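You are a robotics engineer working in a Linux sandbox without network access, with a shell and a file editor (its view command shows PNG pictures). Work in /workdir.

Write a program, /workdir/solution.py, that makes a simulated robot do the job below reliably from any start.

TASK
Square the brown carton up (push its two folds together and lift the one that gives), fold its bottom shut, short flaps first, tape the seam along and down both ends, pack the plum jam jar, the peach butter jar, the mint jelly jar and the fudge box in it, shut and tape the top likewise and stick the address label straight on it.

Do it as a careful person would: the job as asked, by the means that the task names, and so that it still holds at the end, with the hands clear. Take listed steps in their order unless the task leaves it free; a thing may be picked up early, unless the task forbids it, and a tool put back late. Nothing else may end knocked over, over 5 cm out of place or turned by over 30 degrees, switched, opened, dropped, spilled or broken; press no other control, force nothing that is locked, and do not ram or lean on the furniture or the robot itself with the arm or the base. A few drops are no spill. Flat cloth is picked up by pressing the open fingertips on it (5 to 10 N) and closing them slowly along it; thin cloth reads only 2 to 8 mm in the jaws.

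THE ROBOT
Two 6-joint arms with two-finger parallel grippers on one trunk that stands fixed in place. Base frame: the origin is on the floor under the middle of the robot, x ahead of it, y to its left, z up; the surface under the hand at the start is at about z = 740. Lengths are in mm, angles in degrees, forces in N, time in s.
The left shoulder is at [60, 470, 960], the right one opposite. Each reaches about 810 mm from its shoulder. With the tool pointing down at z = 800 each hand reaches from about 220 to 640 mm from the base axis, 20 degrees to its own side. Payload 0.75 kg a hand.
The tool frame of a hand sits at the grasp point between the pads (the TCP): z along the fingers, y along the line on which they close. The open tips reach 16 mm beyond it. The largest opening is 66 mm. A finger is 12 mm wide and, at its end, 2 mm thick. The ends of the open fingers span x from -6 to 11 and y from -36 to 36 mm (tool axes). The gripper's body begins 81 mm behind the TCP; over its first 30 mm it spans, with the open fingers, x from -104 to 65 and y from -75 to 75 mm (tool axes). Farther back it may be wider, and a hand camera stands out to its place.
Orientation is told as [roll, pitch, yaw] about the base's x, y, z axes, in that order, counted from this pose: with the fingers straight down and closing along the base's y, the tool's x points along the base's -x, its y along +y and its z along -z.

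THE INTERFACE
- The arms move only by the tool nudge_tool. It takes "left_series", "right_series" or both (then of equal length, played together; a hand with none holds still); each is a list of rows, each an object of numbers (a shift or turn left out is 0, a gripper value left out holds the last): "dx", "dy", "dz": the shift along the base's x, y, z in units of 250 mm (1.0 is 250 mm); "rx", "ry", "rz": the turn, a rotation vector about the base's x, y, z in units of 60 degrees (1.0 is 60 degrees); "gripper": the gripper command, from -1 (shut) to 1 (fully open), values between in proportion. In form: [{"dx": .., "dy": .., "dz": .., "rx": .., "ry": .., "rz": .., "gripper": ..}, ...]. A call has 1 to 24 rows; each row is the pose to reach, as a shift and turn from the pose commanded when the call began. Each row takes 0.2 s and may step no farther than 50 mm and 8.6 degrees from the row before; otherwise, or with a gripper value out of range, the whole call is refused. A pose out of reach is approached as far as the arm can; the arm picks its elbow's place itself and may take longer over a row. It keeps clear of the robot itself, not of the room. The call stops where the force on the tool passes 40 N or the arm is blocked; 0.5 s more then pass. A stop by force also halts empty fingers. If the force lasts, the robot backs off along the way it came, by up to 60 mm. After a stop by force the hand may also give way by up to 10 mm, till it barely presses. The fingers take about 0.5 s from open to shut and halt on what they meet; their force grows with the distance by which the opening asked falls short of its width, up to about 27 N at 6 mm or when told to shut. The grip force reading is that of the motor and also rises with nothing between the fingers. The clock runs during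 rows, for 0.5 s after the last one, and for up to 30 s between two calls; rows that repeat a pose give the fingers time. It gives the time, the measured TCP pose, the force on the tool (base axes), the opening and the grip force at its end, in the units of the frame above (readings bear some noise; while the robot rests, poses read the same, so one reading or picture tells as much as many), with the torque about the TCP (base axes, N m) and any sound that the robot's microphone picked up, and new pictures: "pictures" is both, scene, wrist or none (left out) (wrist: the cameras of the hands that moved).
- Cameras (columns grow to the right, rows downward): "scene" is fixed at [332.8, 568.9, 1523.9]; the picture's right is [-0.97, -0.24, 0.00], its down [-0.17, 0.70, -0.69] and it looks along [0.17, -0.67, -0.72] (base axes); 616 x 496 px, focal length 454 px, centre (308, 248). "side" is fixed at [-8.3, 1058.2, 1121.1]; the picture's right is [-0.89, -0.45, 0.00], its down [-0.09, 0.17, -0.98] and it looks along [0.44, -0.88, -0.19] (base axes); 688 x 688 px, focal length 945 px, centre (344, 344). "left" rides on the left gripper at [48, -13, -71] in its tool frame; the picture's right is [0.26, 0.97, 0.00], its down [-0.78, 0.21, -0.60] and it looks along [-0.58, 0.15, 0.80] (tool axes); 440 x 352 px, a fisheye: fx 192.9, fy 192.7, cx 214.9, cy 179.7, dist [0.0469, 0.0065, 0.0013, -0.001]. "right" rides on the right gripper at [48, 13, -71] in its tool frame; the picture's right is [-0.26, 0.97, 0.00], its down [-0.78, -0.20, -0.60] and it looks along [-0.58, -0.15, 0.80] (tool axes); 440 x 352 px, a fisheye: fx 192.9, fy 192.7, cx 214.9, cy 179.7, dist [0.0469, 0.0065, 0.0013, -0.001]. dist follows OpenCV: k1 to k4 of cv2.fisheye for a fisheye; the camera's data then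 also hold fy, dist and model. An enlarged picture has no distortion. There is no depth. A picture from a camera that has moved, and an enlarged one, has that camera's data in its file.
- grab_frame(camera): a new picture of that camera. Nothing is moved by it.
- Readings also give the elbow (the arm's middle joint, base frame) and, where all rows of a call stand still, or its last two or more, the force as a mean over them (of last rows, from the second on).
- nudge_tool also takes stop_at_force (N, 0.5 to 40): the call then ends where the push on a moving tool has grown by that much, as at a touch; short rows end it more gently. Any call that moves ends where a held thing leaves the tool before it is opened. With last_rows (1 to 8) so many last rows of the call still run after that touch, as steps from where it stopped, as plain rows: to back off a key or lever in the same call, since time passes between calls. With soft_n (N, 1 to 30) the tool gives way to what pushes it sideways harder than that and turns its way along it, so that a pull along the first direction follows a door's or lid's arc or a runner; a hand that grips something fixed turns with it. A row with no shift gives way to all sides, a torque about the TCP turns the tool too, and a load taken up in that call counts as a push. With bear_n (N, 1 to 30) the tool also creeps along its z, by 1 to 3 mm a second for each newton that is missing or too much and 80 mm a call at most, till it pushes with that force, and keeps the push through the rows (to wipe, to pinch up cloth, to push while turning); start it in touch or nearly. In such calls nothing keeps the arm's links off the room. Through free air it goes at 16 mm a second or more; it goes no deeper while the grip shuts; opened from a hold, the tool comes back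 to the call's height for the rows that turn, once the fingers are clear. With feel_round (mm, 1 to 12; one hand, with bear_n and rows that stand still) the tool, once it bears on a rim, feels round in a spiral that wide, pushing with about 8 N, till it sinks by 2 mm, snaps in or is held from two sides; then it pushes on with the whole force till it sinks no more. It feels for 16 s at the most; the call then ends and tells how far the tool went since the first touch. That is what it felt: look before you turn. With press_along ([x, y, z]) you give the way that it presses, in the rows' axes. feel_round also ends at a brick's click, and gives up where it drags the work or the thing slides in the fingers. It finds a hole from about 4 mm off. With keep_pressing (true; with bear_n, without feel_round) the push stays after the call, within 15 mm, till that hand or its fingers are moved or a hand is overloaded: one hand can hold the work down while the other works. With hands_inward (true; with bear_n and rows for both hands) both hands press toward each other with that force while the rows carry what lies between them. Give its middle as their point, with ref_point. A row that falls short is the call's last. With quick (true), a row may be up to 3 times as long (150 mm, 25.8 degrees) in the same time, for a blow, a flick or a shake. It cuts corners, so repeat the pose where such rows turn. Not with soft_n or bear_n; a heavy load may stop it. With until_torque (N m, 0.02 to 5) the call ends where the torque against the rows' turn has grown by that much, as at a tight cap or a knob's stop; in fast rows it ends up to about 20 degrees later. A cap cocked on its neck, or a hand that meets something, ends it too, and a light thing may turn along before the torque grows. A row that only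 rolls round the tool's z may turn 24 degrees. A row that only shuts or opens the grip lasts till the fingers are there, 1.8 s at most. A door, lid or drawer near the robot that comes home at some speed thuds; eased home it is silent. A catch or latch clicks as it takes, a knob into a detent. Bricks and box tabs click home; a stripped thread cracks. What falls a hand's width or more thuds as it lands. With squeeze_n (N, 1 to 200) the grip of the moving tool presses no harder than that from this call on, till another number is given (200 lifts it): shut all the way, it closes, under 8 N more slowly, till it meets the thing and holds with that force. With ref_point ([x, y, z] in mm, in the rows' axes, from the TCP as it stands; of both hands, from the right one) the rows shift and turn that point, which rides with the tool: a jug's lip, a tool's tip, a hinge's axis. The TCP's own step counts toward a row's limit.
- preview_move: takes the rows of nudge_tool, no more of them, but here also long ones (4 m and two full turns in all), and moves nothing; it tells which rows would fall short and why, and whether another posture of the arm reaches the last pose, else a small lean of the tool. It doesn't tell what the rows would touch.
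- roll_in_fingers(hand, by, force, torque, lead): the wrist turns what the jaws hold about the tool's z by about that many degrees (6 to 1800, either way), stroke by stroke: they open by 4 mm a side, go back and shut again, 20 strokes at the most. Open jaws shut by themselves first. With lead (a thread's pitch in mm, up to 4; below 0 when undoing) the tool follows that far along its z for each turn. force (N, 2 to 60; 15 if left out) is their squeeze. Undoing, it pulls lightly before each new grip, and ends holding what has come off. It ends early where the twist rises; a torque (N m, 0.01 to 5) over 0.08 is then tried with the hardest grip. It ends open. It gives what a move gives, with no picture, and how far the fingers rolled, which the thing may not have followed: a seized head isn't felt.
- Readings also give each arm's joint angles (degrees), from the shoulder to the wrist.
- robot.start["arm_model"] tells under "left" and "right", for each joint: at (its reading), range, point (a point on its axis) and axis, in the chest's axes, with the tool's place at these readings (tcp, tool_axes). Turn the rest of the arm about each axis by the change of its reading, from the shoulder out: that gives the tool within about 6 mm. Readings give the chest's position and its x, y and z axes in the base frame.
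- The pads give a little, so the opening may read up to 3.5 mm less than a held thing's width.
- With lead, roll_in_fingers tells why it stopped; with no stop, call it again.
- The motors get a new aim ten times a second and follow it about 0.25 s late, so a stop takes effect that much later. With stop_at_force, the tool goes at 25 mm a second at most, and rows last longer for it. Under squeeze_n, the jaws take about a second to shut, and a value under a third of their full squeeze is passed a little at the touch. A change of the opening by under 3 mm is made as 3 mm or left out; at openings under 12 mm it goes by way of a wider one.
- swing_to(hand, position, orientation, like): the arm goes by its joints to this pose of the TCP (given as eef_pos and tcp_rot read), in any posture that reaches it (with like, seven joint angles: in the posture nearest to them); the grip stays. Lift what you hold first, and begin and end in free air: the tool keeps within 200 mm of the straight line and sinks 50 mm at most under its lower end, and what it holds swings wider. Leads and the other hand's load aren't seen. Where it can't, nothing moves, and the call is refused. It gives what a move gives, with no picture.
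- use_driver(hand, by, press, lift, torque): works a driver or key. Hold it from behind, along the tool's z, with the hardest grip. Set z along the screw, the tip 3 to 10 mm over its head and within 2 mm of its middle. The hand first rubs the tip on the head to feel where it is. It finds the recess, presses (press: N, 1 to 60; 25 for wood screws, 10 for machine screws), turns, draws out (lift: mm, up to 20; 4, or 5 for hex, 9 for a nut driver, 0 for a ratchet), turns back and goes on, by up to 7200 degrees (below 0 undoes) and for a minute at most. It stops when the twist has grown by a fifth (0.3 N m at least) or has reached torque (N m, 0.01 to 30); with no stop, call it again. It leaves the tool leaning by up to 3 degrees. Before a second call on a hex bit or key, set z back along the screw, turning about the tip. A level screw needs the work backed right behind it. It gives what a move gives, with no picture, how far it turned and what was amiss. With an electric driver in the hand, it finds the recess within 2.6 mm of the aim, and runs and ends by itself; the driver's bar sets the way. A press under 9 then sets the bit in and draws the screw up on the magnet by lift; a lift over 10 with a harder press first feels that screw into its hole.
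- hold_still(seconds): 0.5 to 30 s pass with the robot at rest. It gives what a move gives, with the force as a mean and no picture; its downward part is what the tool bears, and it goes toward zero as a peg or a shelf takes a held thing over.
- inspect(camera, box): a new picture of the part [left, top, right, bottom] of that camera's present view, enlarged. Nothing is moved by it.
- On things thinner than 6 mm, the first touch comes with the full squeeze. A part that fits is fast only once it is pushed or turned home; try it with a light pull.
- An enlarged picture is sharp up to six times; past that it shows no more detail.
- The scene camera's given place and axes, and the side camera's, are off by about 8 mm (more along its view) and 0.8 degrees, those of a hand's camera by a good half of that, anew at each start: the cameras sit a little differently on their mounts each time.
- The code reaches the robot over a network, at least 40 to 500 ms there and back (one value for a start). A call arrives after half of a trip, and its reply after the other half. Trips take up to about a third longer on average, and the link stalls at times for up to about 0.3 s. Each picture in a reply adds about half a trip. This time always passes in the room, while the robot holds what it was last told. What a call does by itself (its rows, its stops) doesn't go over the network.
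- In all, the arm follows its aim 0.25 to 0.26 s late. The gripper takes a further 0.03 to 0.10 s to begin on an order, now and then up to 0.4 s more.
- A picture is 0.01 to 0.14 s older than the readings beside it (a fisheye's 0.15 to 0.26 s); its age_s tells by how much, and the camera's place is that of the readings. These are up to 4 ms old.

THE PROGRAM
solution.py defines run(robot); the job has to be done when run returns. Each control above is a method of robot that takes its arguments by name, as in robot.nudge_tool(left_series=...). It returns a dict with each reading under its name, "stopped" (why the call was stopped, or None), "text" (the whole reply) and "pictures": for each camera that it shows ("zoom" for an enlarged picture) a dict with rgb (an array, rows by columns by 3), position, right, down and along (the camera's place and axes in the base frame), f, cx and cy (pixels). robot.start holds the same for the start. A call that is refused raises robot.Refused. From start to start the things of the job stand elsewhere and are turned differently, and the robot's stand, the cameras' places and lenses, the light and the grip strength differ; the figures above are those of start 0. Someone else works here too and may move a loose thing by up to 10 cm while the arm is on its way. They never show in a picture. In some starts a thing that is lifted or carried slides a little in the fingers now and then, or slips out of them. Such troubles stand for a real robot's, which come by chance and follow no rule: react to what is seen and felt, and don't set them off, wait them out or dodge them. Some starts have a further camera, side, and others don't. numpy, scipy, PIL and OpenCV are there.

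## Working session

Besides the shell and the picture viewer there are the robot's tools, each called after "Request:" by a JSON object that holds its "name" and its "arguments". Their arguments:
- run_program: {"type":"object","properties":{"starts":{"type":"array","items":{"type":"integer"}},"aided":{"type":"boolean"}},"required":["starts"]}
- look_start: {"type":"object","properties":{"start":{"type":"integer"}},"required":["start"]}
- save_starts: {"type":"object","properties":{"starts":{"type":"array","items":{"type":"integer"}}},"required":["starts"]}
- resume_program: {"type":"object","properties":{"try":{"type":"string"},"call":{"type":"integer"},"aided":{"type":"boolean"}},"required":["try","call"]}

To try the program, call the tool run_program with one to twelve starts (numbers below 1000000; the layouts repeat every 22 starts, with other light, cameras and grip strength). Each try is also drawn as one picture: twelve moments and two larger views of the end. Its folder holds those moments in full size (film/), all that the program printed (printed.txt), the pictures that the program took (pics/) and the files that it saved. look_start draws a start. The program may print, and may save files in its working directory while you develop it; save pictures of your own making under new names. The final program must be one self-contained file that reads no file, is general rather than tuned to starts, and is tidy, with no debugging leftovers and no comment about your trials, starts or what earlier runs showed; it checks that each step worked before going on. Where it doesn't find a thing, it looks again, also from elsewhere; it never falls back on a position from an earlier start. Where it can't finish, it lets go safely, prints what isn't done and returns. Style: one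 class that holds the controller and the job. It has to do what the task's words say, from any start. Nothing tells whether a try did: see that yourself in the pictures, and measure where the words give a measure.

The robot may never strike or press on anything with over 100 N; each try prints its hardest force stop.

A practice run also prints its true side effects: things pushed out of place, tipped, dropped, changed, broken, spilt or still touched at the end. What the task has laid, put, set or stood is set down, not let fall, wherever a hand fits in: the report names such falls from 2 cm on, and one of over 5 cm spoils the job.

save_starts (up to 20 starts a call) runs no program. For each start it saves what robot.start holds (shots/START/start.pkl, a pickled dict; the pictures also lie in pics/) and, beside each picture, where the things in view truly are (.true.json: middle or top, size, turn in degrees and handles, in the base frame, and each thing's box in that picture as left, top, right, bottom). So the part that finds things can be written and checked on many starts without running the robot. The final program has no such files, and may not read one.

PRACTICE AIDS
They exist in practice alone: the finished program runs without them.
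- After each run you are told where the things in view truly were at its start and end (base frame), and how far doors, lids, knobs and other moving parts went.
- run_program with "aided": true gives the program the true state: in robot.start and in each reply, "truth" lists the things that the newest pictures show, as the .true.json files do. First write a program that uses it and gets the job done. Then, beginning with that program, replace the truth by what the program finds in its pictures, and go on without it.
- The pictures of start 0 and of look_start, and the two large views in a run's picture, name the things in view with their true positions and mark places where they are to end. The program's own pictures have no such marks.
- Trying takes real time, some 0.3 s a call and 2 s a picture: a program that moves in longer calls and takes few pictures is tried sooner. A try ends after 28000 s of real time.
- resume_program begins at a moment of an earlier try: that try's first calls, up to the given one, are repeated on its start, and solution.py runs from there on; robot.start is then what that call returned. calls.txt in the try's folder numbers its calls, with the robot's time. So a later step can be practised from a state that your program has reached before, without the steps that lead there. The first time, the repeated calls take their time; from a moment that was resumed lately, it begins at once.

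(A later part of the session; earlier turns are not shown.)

View /workdir/view/a.jpg

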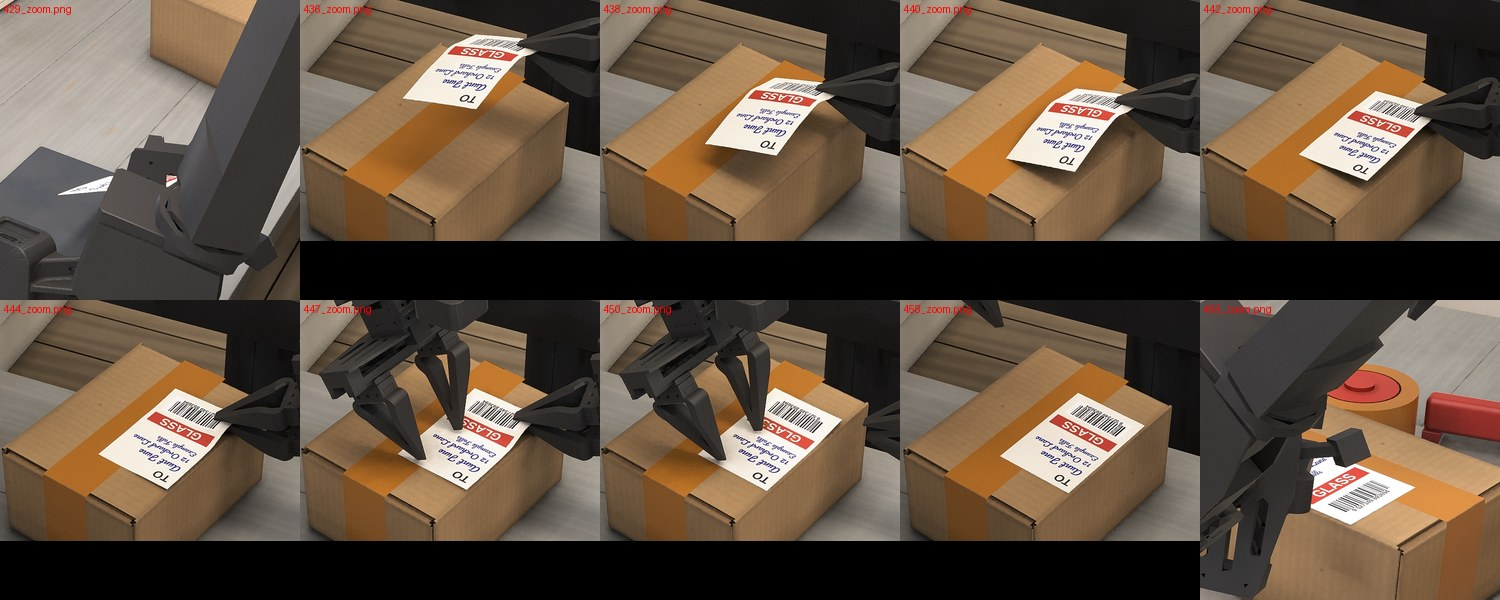

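```bash
cd /workdir && ls && ls src exp tools data && wc -l src/* exp/dev.py
```

```text
data
exp
lib.py
mk
old
pics
pv
runs
shots
solution.py
src
start0
tools
view
data:
cal11.json
cal3.json
cal7.json
cal9.json
errors.pkl
gun50.pkl
play11.pkl
play2.pkl
play7.pkl
tour11.pkl
tour14.pkl
tour2.pkl
tour3.pkl
tour7.pkl
tour9.pkl
z.npy

exp:
cal.py
common.py
dev.py
e1.py
e10.py
e11.py
e12.py
e13.py
e14.py
e15.py
e16.py
e17.py
e18.py
e19.py
e2.py
e20.py
e21.py
e22.py
e23.py
e24.py
e25.py
e26.py
e27.py
e28.py
e29.py
e3.py
e30.py
e4.py
e5.py
e6.py
e7.py
e8.py
e9.py
play.py
tour.py

src:
a_geometry.py
b_control.py
c_calibrate.py
m_pack.py
n_shut.py
o_tape.py

tools:
campose.py
design.py
env.py
fitcal.py
mont.py
rect.py
summ.py
summ2.py
tcal.py
  175 src/a_geometry.py
  151 src/b_control.py
   86 src/c_calibrate.py
  104 src/m_pack.py
   56 src/n_shut.py
   78 src/o_tape.py
   93 exp/dev.py
  743 total
```

```bash
cd /workdir && cat src/a_geometry.py src/b_control.py
```

```text
"""Builds a flat carton up, packs it, tapes it shut and labels it.

Lengths are in mm and angles in degrees. A pose is a pair (position, rotation matrix) in the
base frame; a waypoint may add the opening of the jaws as a third item.
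"""
import math

import cv2
import numpy as np
from scipy.optimize import least_squares
from scipy.spatial.transform import Rotation


def vec(*values):
    return np.array(values, float)


X, Y, Z = np.eye(3)
DOWN = np.diag([-1., 1., -1.])
SIGN = {'left': 1, 'right': -1}
SHOULDER = {'left': vec(60, 470, 960), 'right': vec(60, -470, 960)}
UPPER_ARM, FOREARM, HAND, FINGERTIP = 305.9, 300., 199.7, 16.
JOINT_LOW = vec(-175, -104, 2, -175, -105, -175)
JOINT_HIGH = vec(175, 70, 178, 175, 126, 175)
# Friction and sag leave each joint within this band round its command, before any load.
PLAY_LOW = vec(-.12, -.3, -.05, -.2, 0, -.17)
PLAY_HIGH = vec(.15, .75, .75, .2, .3, .15)
TABLE = 740.


def unit(v):
    v = np.asarray(v, float)
    return v / np.linalg.norm(v, axis=-1, keepdims=True)


def cos_sin(angle):
    return math.cos(math.radians(angle)), math.sin(math.radians(angle))


def bearing(v):
    return math.degrees(math.atan2(v[1], v[0]))


def wrap(angle, period=360):
    return (angle + period / 2) % period - period / 2


def rx(angle):
    c, s = cos_sin(angle)
    return np.array([[1, 0, 0], [0, c, -s], [0, s, c]])


def ry(angle):
    c, s = cos_sin(angle)
    return np.array([[c, 0, s], [0, 1, 0], [-s, 0, c]])


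def rz(angle):
    c, s = cos_sin(angle)
    return np.array([[c, -s, 0], [s, c, 0], [0, 0, 1]])


def from_rotvec(v):
    return Rotation.from_rotvec(v, degrees=True).as_matrix()


def to_rotvec(rot):
    return Rotation.from_matrix(rot).as_rotvec(degrees=True)


def blend(a, b, t):
    return a[0] + (b[0] - a[0]) * t, from_rotvec(to_rotvec(b[1] @ a[1].T) * t) @ a[1]


def apart(a, b):
    """Distance and angle between two poses."""
    return np.linalg.norm(a[0] - b[0]), np.linalg.norm(to_rotvec(a[1] @ b[1].T))


def hand(heading, pitch=90, roll=0):
    """Fingers pointing along `heading`, `pitch` below level, rolled about their own axis.

    Unrolled, the jaws close on a level line and the camera hangs on the near, lower side.
    """
    return rz(heading) @ ry(pitch - 90) @ DOWN @ rz(roll)


def tips_at(point, rot, *opening):
    return (point - rot[:, 2] * FINGERTIP, rot) + opening


def forward(side, q):
    k = -SIGN[side]
    waist = rz(k * q[0])
    elbow = SHOULDER[side] + waist @ ry(q[1] - 78.79) @ X * UPPER_ARM
    forearm = waist @ ry(q[1] + q[2] - 90)
    end = forearm @ rx(k * q[3]) @ ry(q[4]) @ rx(k * q[5])
    rot = np.c_[-end[:, 2], end[:, 1], end[:, 0]]
    return elbow + forearm[:, 0] * FOREARM + rot[:, 2] * HAND, rot


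def inverse(side, point, rot):
    """Joint angles for both postures of the wrist; a wrist out of reach is drawn in."""
    k = -SIGN[side]
    wrist = point - rot[:, 2] * HAND - SHOULDER[side]
    d = min(np.linalg.norm(wrist), UPPER_ARM + FOREARM - 1)
    rise = math.degrees(math.atan2(wrist[2], math.hypot(wrist[0], wrist[1])))
    up = math.degrees(math.acos((UPPER_ARM**2 + d * d - FOREARM**2) / (2 * UPPER_ARM * d)))
    down = math.degrees(math.acos((FOREARM**2 + d * d - UPPER_ARM**2) / (2 * FOREARM * d)))
    arm = [k * bearing(wrist), 78.79 - rise - up, 11.21 + up + down]
    m = (rz(bearing(wrist)) @ ry(down - rise)).T @ np.c_[rot[:, 2], rot[:, 1], -rot[:, 0]]
    bend = math.degrees(math.acos(np.clip(m[0, 0], -1, 1)))
    first, last = bearing((-m[2, 0], m[1, 0])), bearing((m[0, 2], m[0, 1]))
    return [vec(*arm, k * first, bend, k * last),
            vec(*arm, k * wrap(first + 180), -bend, k * wrap(last + 180))]


def joint_room(q):
    return min((q - JOINT_LOW).min(), (JOINT_HIGH - q).min())


def reach(side, point, rot):
    return np.linalg.norm(point - rot[:, 2] * HAND - SHOULDER[side])




def shoulder_load(q, payload):
    """Torque in N m that the arm and a payload in kg put on the shoulder."""
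    upper, fore = UPPER_ARM * cos_sin(q[1] - 78.79)[0], FOREARM * cos_sin(q[1] + q[2] - 90)[0]
    tool = (ry(q[1] + q[2] - 90) @ rx(q[3]) @ ry(q[4]))[0, 0]
    return (2.29 * upper + 1.42 * fore + 100 * tool + payload * (upper + fore + HAND * tool)) / 102


def within_reach(side, pose):
    """The pose, with the hand leant toward its shoulder as far as the arm needs."""
    point, rot = pose[:2]
    for _ in range(30):
        if reach(side, point, rot) < 590:
            break
        rot = from_rotvec(2 * unit(np.cross(rot[:, 2], point - SHOULDER[side]))) @ rot
    return (point, rot) + pose[2:]


def hand_outline(side, pose, opening):
    """Points on fingers, rail, cameras and wrist, for keeping the hand off things."""
    half = [(x * k, opening / 2 + y, z) for k in (1, -1)
            for x, y, z in ((6, 2, 16), (15, 13, -12), (24, 24, -40), (22, 24, -72))]
    half += [(x * k, y, z) for k in (1, -1) for x, y, z in (
        (15, 75, -80), (23, 40, -80), (30, 0, -80), (15, 75, -102), (30, 30, -140), (35, 35, -200))]
    half += [(-100, 21, -92), (-110, 21, -118), (-80, 21, -102), (-50, 21, -112)]
    lens = [(x, y - 13 * SIGN[side], z) for y in (-15, 15) for x, z in ((65, -74), (44, -60))]
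    return pose[0] + np.r_[half, np.array(half) * (1, -1, 1), lens] @ pose[1].T


def on_flap(hinge, angle, radius, out=0):
    """Distance from the carton's middle, and height, of a point on the outer face of a flap."""
    c, s = cos_sin(angle)
    return hinge - radius * s + (2 + out) * c, radius * c + (2 + out) * s


CARTON, GUN, FEEDER, FUDGE = 'brown carton', 'tape gun', 'label feeder', 'fudge box'
JARS = 'plum jam jar', 'peach butter jar', 'mint jelly jar'
SIZES = {CARTON: (206, 152, 176), GUN: (307, 125, 58), FEEDER: (120, 118, 76),
         FUDGE: (80, 45, 40), **{jar: (52, 52, 66) for jar in JARS}}
HALF_LENGTH, HALF_WIDTH = 101.5, 74.5
PACK_PITCH = 62
HOLDING = hand(-75, 35, 180)
# The gun's frame: from the handle's middle toward the roller, toward the roll, and across.
GUN_CENTRE, ROLLER = vec(94.3, 17.2, 0), vec(234, -35, 0)
GUN_GRIP = vec(52, 0, -1), hand(180)


class Unfinished(Exception):
    """A step could not be done."""
class CartonPacker:
    """Controls both arms and does the job with them."""

    def __init__(self, robot):
        self.robot = robot
        self.reply = robot.start
        # Per arm: 6 joint offsets, 3 shoulder shifts, 3 camera shifts, 3 camera turns.
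        self.errors = {side: np.zeros(15) for side in SIGN}
        self.trim = {side: np.zeros(6) for side in SIGN}
        self.payload = {side: 0. for side in SIGN}
        self.aim = {side: self.joints(side) for side in SIGN}
        self.play = {side: sum(self.play_band(side, self.aim[side])) / 2 for side in SIGN}
        self.things = {}

    # ------------------------------------------------------------------ arms

    def joints(self, side):
        return np.delete(vec(*self.reply[side + '_joint angles']), 2)

    def true_pose(self, side, q):
        point, rot = forward(side, q + self.errors[side][:6])
        return point + self.errors[side][6:9], rot

    def pose(self, side):
        return self.true_pose(side, self.joints(side))

    def goal(self, side):
        return self.true_pose(side, self.aim[side])

    def opening(self, side):
        return self.reply[side + '_opening']

    def force(self, side):
        return vec(*self.reply[side + '_contact_force'])

    def torque(self, side):
        return vec(*self.reply[side + '_wrist_torque'])

    def postures(self, side, pose):
        error = self.errors[side]
        return [q - error[:6] for q in inverse(side, pose[0] - error[6:9], pose[1])]

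    def nearest(self, side, pose, q):
        return min(self.postures(side, pose), key=lambda other: np.abs(other - q).sum())

    def play_band(self, side, q):
        load = shoulder_load(q, self.payload[side]) * vec(0, 1, 0, 0, 0, 0)
        return PLAY_LOW + .08 * load, PLAY_HIGH + .2 * load

    def command(self, side, q, play):
        return forward(side, q - play - self.trim[side])

    def plan_rows(self, paths, speed, turn):
        """Cuts straight paths into rows of (joints, play, command, opening) for each hand."""
        state = {s: (self.aim[s], self.play[s], self.command(s, self.aim[s], self.play[s]))
                 for s in paths}
        begin = {s: self.goal(s) for s in paths}
        rows = []
        for waypoints in zip(*paths.values()):
            ends = dict(zip(paths, waypoints))
            spans = [apart(ends[s], begin[s]) for s in paths]
            count = math.ceil(max(max(d / speed, a / turn) for d, a in spans) * 5 - .01) or 1
            for i in range(1, count + 1):
                after = {}
                for s in paths:
                    q = self.nearest(s, blend(begin[s], ends[s], i / count), state[s][0])
                    play = np.clip(state[s][1] - 15 * (q - state[s][0]), *self.play_band(s, q))
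                    after[s] = q, play, self.command(s, q, play)
                spans = [apart(after[s][2], state[s][2]) for s in paths]
                parts = math.ceil(max(max(d / 48, a / 8.2) for d, a in spans)) or 1
                for j in range(1, parts + 1):
                    rows.append({s: (*after[s][:2], blend(state[s][2], after[s][2], j / parts),
                                     ends[s][2:]) for s in paths})
                state = after
            begin = ends
        return rows

    def move(self, speed=150., turn=35., hold=0, options=None, **paths):
        """Moves one hand or both through waypoints; False if the robot stopped on the way."""
        rows = self.plan_rows(paths, speed, turn)
        rows += rows[-1:] * hold
        for first in range(0, len(rows), 24):
            chunk, series = rows[first:first + 24], {}
            for s in paths:
                origin, axes = self.command(s, self.aim[s], self.play[s])
                series[s + '_series'] = []
                for _, _, (point, rot), opening in (row[s] for row in chunk):
                    values = np.r_[(point - origin) / 250, to_rotvec(rot @ axes.T) / 60,
                                   np.clip(np.divide(opening, 33) - 1, -1, 1)]
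                    names = 'dx', 'dy', 'dz', 'rx', 'ry', 'rz', 'gripper'
                    series[s + '_series'].append(dict(zip(names, values.tolist())))
            self.reply = self.robot.nudge_tool(**series, **(options or {}))
            if self.reply['stopped']:
                self.restart_from_readings()
                return False
            for s in paths:
                self.aim[s], self.play[s] = chunk[-1][s][:2]
        return True

    def restart_from_readings(self):
        """After a stop the robot's commands are where its hands stand."""
        for side in SIGN:
            self.aim[side] = self.joints(side)
            self.play[side], self.trim[side] = np.zeros(6), np.zeros(6)

    def go(self, side, *waypoints, **how):
        return self.move(**{side: waypoints}, **how)

    def shifted(self, side, shift, *opening):
        point, rot = self.goal(side)
        return (point + shift, rot) + opening

    def shift(self, side, shift, *opening, **how):
        return self.go(side, self.shifted(side, shift, *opening), **how)

    def grip(self, side, opening, **options):
        return self.go(side, self.shifted(side, 0, opening), hold=2, options=options)

    def settle(self, *sides, within=1.5):
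        """In free air: takes out what the soft joints have left of the last move."""
        goals = {s: [self.goal(s)] for s in sides}
        for _ in range(2):
            off = {s: goals[s] for s in sides if apart(self.pose(s), goals[s][0])[0] > within}
            if not off:
                return
            for s in off:
                self.trim[s] = self.trim[s] + self.joints(s) - self.aim[s]
                self.aim[s] = self.joints(s)
            self.move(**off)

    def lower(self, side, height, **how):
        """Goes on down until the hand, as measured, is at this height."""
        return self.shift(side, Z * (height - self.pose(side)[0][2]), speed=40, **how)

    def swing_joints(self, side, q):
        point, rot = forward(side, q)
        angles = Rotation.from_matrix(rot @ DOWN).as_euler('xyz', degrees=True)
        self.reply = self.robot.swing_to(hand=side, position=point.tolist(),
                                         orientation=angles.tolist(),
                                         like=np.insert(q, 2, 0).tolist())
        if self.reply['stopped']:
            self.restart_from_readings()
            return False
        self.aim[side] = self.joints(side)
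        self.play[side] = np.clip(self.aim[side] - q, *self.play_band(side, q))
        self.trim[side] = self.aim[side] - q - self.play[side]
        return True

    def swing(self, side, pose, posture=0):
        return self.swing_joints(side, self.postures(side, pose)[posture])
```

```bash
cd /workdir && cat src/c_calibrate.py src/m_pack.py src/n_shut.py src/o_tape.py
```

```text
    # ------------------------------------------------------------------ cameras

    def look(self, side):
        """A picture from a hand's camera, with the joint angles it was taken at."""
        self.reply = self.robot.hold_still(seconds=.5)
        view = dict(self.robot.grab_frame(camera=side)['pictures'][side])
        view['side'], view['joints'] = side, self.joints(side)
        point, rot = forward(side, view['joints'])
        view['mount'] = (rot.T @ (view['position'] - point),
                         rot.T @ np.c_[view['right'], view['down'], view['along']])
        return self.place_camera(view)

    def place_camera(self, view):
        error = self.errors[view['side']]
        point, rot = self.true_pose(view['side'], view['joints'])
        view['eye'] = point + rot @ (view['mount'][0] + error[9:12])
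        view['axes'] = rot @ from_rotvec(error[12:]) @ view['mount'][1]
        return view

    @staticmethod
    def lens(view, angle):
        """Picture radius, in focal lengths, of a ray `angle` radians off the fisheye's axis."""
        return angle * np.polyval([*view['dist'][::-1], 1], angle * angle)

    def rays(self, view, pixels):
        """Directions, in the camera's axes, that these pixels look along."""
        flat = (np.asarray(pixels, float) - (view['cx'], view['cy'])) / (view['f'], view['fy'])
        radius = np.linalg.norm(flat, axis=-1, keepdims=True) + 1e-9
        angles = np.linspace(0, 1.6, 800)
        angle = np.interp(radius, self.lens(view, angles), angles)
        return np.concatenate([flat / radius * np.sin(angle), np.cos(angle)], -1)

    def project(self, view, points):
        local = (points - view['eye']) @ view['axes']
        radius = np.linalg.norm(local[..., :2], axis=-1, keepdims=True) + 1e-9
        scale = self.lens(view, np.arctan2(radius, local[..., 2:])) / radius
        return local[..., :2] * scale * (view['f'], view['fy']) + (view['cx'], view['cy'])

    def match_features(self, views):
        """Rays to the same spots from pairs of views: (view, view, ray, ray), as arrays."""
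        sift = cv2.SIFT_create(700, contrastThreshold=.015, enable_precise_upscale=True)
        found = []
        for view in views:
            points, marks = sift.detectAndCompute(
                cv2.cvtColor(view['rgb'], cv2.COLOR_RGB2GRAY), None)
            small = [i for i, point in enumerate(points) if point.size < 12]
            marks = np.sqrt(marks[small] / marks[small].sum(1, keepdims=True))
            found.append((self.rays(view, [points[i].pt for i in small]), marks))
        matches = []
        for i, (rays_i, marks_i) in enumerate(found):
            for j, (rays_j, marks_j) in enumerate(found[:i]):
                unlike = 1 - marks_i @ marks_j.T
                best = unlike.argmin(1)
                least, second = np.partition(unlike, 1, axis=1)[:, :2].T
                on_fingers = np.linalg.norm(rays_i - rays_j[best], axis=1) < .02
                good = ((least < .55 * second) & ~on_fingers
                        & (unlike.argmin(0)[best] == np.arange(len(best))))
                matches += [(i, j, rays_i[k], rays_j[best[k]]) for k in np.flatnonzero(good)]
        return [np.array(column) for column in zip(*matches)]

    def calibrate(self, views):
        """Finds the errors of joints and camera mounts with which all views agree."""
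        first, second, rays_a, rays_b = self.match_features(views)
        spread = np.tile(vec(1, .4, .4, 3, 2, 3, 2, 2, 1, 4, 4, 4, .3, .3, .3), 2)

        def misses(x):
            self.errors = {'left': x[:15].copy(), 'right': x[15:].copy()}
            eyes = np.array([self.place_camera(view)['eye'] for view in views])
            axes = np.array([view['axes'] for view in views])
            a = np.einsum('nij,nj->ni', axes[first], rays_a)
            b = np.einsum('nij,nj->ni', axes[second], rays_b)
            base = unit(eyes[second] - eyes[first])
            across_a, across_b = np.cross(base, a), np.cross(base, b)
            size = np.sqrt((across_a**2 + across_b**2).sum(1) + .01)
            return (across_a * b).sum(1) / size * views[0]['f']

        x = np.zeros(30)
        for gate, scale in ((25, 5), (6, 1.5), (2, .5)):
            kept = np.abs(misses(x)) < gate

            def residuals(x):
                soft = np.sqrt(np.log1p((misses(x)[kept] / scale)**2))
                return np.r_[np.copysign(soft, misses(x)[kept]) * .5, x / spread]
            x = least_squares(residuals, x, x_scale=spread, ftol=1e-4).x
        return np.count_nonzero(np.abs(misses(x)) < 1)


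    # ------------------------------------------------------------------ packing

    def clearance(self, points, but=()):
        """Least distance from these points to the table and to the things on it."""
        least = points[:, 2].min() - TABLE + 10
        for name, (centre, yaw) in self.things.items():
            if name not in but:
                half = vec(*SIZES[name]) * (.5, .5, 1)
                out = np.abs((points - (*centre[:2], TABLE)) @ rz(yaw)) - half
                gaps = np.linalg.norm(np.maximum(out, 0), axis=1) + np.minimum(out.max(1), 0)
                least = min(least, gaps.min())
        return least

    @staticmethod
    def run_up(name, point, rot):
        """A jar is come at level, so that the fingers centre it; the box from above."""
        return point - 45 * unit(rot[:, 2] * (1, 1, name == FUDGE))

    def choose_grasp(self, name):
        """The best (side, pose, whether the hand then stands to the item as packing needs)."""
        centre, yaw = self.things[name]
        grasps = []
        for side in SIGN:
            outward = bearing(centre - SHOULDER[side])
            if name == FUDGE:
                ways = [(yaw + turn, 0, lean) for turn in (0, 180) for lean in range(-30, 31, 10)]
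            else:
                ways = [(outward + turn, extra, 0) for turn in range(-120, 121, 15)
                        for extra in (0, 8, 16)]
            for heading, extra, lean in ways:
                rot = rz(heading) @ rx(lean) @ hand(0, PACK_PITCH - extra)
                point = vec(*centre[:2], TABLE + (32 if name == FUDGE else 51) - abs(lean) / 3) - rot[:, 2] * 8
                before = self.run_up(name, point, rot)
                joints = self.postures(side, (point, rot))[0]
                if reach(side, point, rot) > 590 or joint_room(joints) < 5:
                    continue
                room = min(self.clearance(hand_outline(side, (p, rot), 66), [name])
                           for p in (point, before))
                cost = (max(0, 15 - room) * 4 + (extra + abs(lean)) * 2
                        + abs(wrap(heading - outward)) / 10 + reach(side, centre, DOWN) / 20)
                grasps.append((cost, side, (point, rot), not (extra or lean)))
        if not grasps:
            raise Unfinished(f'the {name} is out of reach')
        return min(grasps, key=lambda grasp: grasp[0])[1:]

    def holds(self, side, name):
        return abs(self.opening(side) - SIZES[name][1]) < 7

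    def pick(self, name, side, grasp):
        point, rot = grasp
        before = self.run_up(name, point, rot)
        self.swing(side, within_reach(side, (before + Z * 130, rot)))
        self.go(side, within_reach(side, (before, rot, 66)))
        self.settle(side)
        self.go(side, grasp, speed=60)
        self.grip(side, 0, squeeze_n=10 if name == FUDGE else 200)
        self.payload[side] = .05 if name == FUDGE else .2
        self.go(side, within_reach(side, self.shifted(side, Z * 20)), speed=60)
        return self.holds(side, name)

    def let_go(self, side, name):
        self.grip(side, SIZES[name][1] + 8, squeeze_n=200)
        self.payload[side] = 0

    def stage(self, name, side, grasp, spot):
        """Carries an item to a spot from which it can be packed."""
        if self.pick(name, side, grasp):
            outward = bearing(spot - SHOULDER[side])
            heading = bearing(grasp[1][:, 2])
            rot = rz(wrap(outward - heading) / 2) @ grasp[1]
            point = vec(*spot[:2], grasp[0][2]) + (grasp[1] - rot)[:, 2] * 8
            self.go(side, within_reach(side, (grasp[0] + Z * 90, grasp[1])), (point + Z * 90, rot),
                    (point + Z * 15, rot))
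            self.lower(side, grasp[0][2] - 1)
            self.things[name] = spot, self.things[name][1] + wrap(outward - heading) / 2
        self.grip(side, 66, squeeze_n=200)
        self.payload[side] = 0
        self.go(side, within_reach(side, self.shifted(side, Z * 130)))

    def put_in(self, name, side, grasp, end):
        """Takes the held item in at the far side, where the hand fits, and over to its slot."""
        k = SIGN[side]
        level = grasp[0][2] + 7

        def pose(x, y, above, turn):
            centre, yaw = self.things[CARTON]
            rot = hand(yaw - k * (90 - turn), PACK_PITCH)
            point = centre + rz(yaw) @ vec(x, -k * y, 0) - rot[:, 2] * 8
            return within_reach(side, (vec(*point[:2], level + above), rot))

        entry, slot = (28, (8, 24, 8, 5)) if name == FUDGE else (34, (end * 52, 43, 8, end * 35))
        self.go(side, within_reach(side, (grasp[0] + Z * 190, grasp[1])), pose(0, entry, 195, 0))
        self.go(side, pose(0, entry, 178, 0), speed=60)
        self.settle(side, within=3)
        self.go(side, pose(0, entry, 40, 0), speed=70)
        self.show('in', [side])
        self.go(side, pose(*slot), speed=40)
        self.lower(side, level - 2)
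        self.show('down', [side])
        self.let_go(side, name)
        self.go(side, pose(slot[0] * .8, entry, 35, slot[3] * .8), pose(0, entry, 50, 0), speed=50)
        self.go(side, pose(0, entry, 150, 0))
        self.shift(side, vec(-40, k * 170, 20))

    # ------------------------------------------------------------------ folding

    def at(self, x, y, z, rot, *opening):
        """Fingertips at a place over the carton: x along the seam, z up from the long hinges."""
        centre, yaw = self.things[CARTON]
        return tips_at(centre + rz(yaw) @ vec(x, y, z), rz(yaw) @ rot, *opening)

    def hold_short_flaps(self):
        """Folds both short flaps in; the right hand's open fingers end up one on each."""
        def near(angle, out=0):
            x, z = on_flap(HALF_LENGTH, angle, 45, out)
            return self.at(-x, 18, z - 4, hand(-15, 45), 0)

        def far(angle, out=0):
            x, z = on_flap(HALF_LENGTH, angle, min(52 + angle / 3, 66), out)
            return self.at(x - 33, -14, z - 4, hand(90, 55 + min(angle, 90) / 5, 180), 66)

        for side, (point, rot, opening) in (('left', near(0, 25)), ('right', far(0, 25))):
            self.swing(side, within_reach(side, (point + Z * 70, rot)))
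            self.go(side, (point, rot, opening))
        self.settle('left', 'right')
        self.move(left=[near(a) for a in (0, 15, 30, 45, 60, 75, 90, 98)],
                  right=[far(a) for a in (0, 10, 20, 30, 40, 50, 60, 70)], speed=50)
        self.peek('near')
        self.go('right', far(85), far(100), speed=40)
        self.peek('far')
        self.go('left', near(80), near(70, 30), self.at(-170, 60, 120, hand(-15, 45)), speed=80)
        self.peek('both')

    def left_flap(self, angle, out=0):
        y, z = on_flap(HALF_WIDTH, angle, 56, out)
        return self.at(-20, y, z + 3, HOLDING, 0)

    def right_flap(self, angle, out=0):
        y, z = on_flap(HALF_WIDTH, angle, 54, out)
        return self.at(min(max(angle, 0), 90) * .4, -y, z + 3, hand(90, 50, 180), 0)

    def fold_long_flaps(self):
        """Ends with the left hand across the seam, holding both."""
        point, rot, _ = self.left_flap(0, 25)
        self.swing('left', (point + Z * 70, rot))
        self.go('left', self.left_flap(0, 25))
        self.settle('left')
        self.go('left', *[self.left_flap(a) for a in (0, 15, 30, 45, 60, 75, 90, 103)], speed=50)
        self.peek('left')
        self.shift('right', Z * 100)
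        point, rot, _ = self.right_flap(0, 25)
        self.go('right', (point + Z * 60, rot, 0), self.right_flap(0, 25))
        self.settle('right')
        self.go('right', *[self.right_flap(a) for a in (0, 15, 30, 45, 60, 75, 90, 103)], speed=50)
        self.peek('right')
        self.go('left', self.left_flap(75), self.at(-20, 0, 22, HOLDING), self.at(-20, -17, 12, HOLDING),
                self.at(-20, -17, -14, HOLDING), speed=50)
        self.go('right', self.right_flap(80, 20), self.at(30, -110, 110, hand(90, 50, 180), 50))
        self.peek('hold')

    # ------------------------------------------------------------------ taping

    def gun_lying(self, roll, up=0, turn=0):
        """The hand on the gun's handle, with the gun rolled up about its length on the table."""
        centre, yaw = self.gun_home
        c, s = cos_sin(roll)
        axes = rz(yaw + turn) @ rx(roll)
        handle = vec(*centre[:2], TABLE + 29 * c + 48 * s + up) - rz(yaw) @ GUN_CENTRE
        return handle + axes @ self.gun_grip[0], axes @ self.gun_grip[1]

    def take_gun(self):
        self.gun_home = self.things[GUN]
        self.gun_grip = GUN_GRIP
        point = self.gun_lying(0)[0]
        rot = self.gun_lying(10)[1]
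        self.swing('right', (point - rot[:, 2] * 130, rot), posture=1)
        self.go('right', (point - rot[:, 2] * 50, rot, 50))
        self.settle('right')
        self.go('right', (point, rot), speed=60)
        self.grip('right', 0)
        self.payload['right'] = .45
        self.go('right', *[self.gun_lying(roll) for roll in (10, 20, 30, 40)], self.gun_lying(55, 30),
                self.gun_lying(75, 90, -10), self.gun_lying(90, 200, -25), turn=20)

    def put_gun_back(self):
        self.go('right', self.gun_lying(90, 280, -25), self.gun_lying(90, 200, -25),
                self.gun_lying(75, 90, -10), self.gun_lying(55, 30), turn=20)
        self.settle('right')
        self.go('right', *[self.gun_lying(roll) for roll in (40, 30, 20, 10)], turn=20, speed=40)
        self.grip('right', 60)
        self.payload['right'] = 0
        self.shift('right', -130 * self.goal('right')[1][:, 2])

    def roller_at(self, x, z, pitch, twist=0):
        """The hand that puts the roller here over the seam; a twist of the wrist presses it on."""
        centre, yaw = self.things[CARTON]
        axes = rz(yaw) @ ry(pitch) @ rx(90)
        point = centre + rz(yaw) @ vec(x, 0, z) + axes @ (self.gun_grip[0] - ROLLER)
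        return point, rz(yaw) @ ry(pitch + twist) @ rx(90) @ self.gun_grip[1]

    def roll(self, *places, speed=30):
        done = self.go('right', *[self.roller_at(*place) for place in places], speed=speed, turn=15)
        self.tape_report(places[-1])
        return done

    def tape_seam(self):
        """One strip: up the far end, along the seam and down the near end."""
        self.go('right', self.gun_lying(90, self.things[CARTON][0][2] - 610, -25))
        self.roll((150, 90, 45), (138, 40, 84), speed=120)
        self.measure_gun()
        self.roll((132, -45, 84), speed=60)
        self.settle('right')
        self.roll((116, -45, 84), (110, -45, 84, 22))
        self.roll((110, -8, 84, 22))
        self.roll((116, -8, 84))
        self.measure_gun()
        self.roll((116, 24, 86), (90, 24, 88))
        self.roll((82, 4, 88), (72, -8, 88))
        self.roll((55, -9, 88))
        self.go('left', self.shifted('left', Z * 50), self.at(-20, 50, 40, HOLDING),
                self.at(-20, 50, -14, HOLDING), speed=60)
        self.roll((-20, -9, 86), speed=40)
        self.roll((-75, -9, 84))
        self.roll((-100, -9, 82), (-128, -4, 78))
        self.roll((-128, -14, 40))
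        self.measure_gun()
        self.roll((-128, -14, 40))
        self.settle('right')
        self.roll((-112, -14, 40), (-108, -14, 40, -20))
        self.roll((-108, -50, 40, -20))
        for pitch in (47, 54, 60):
            self.roll((-108, -50, pitch, -20))
            if 'snap' in self.reply['text']:
                break
        self.roll((-125, -50, 48), (-150, -50, 48), (-150, 50, 48), speed=60)
        self.go('left', self.shifted('left', Z * 70), self.shifted('left', vec(30, 100, 100)))
        self.roll((0, 120, 45), speed=100)
```

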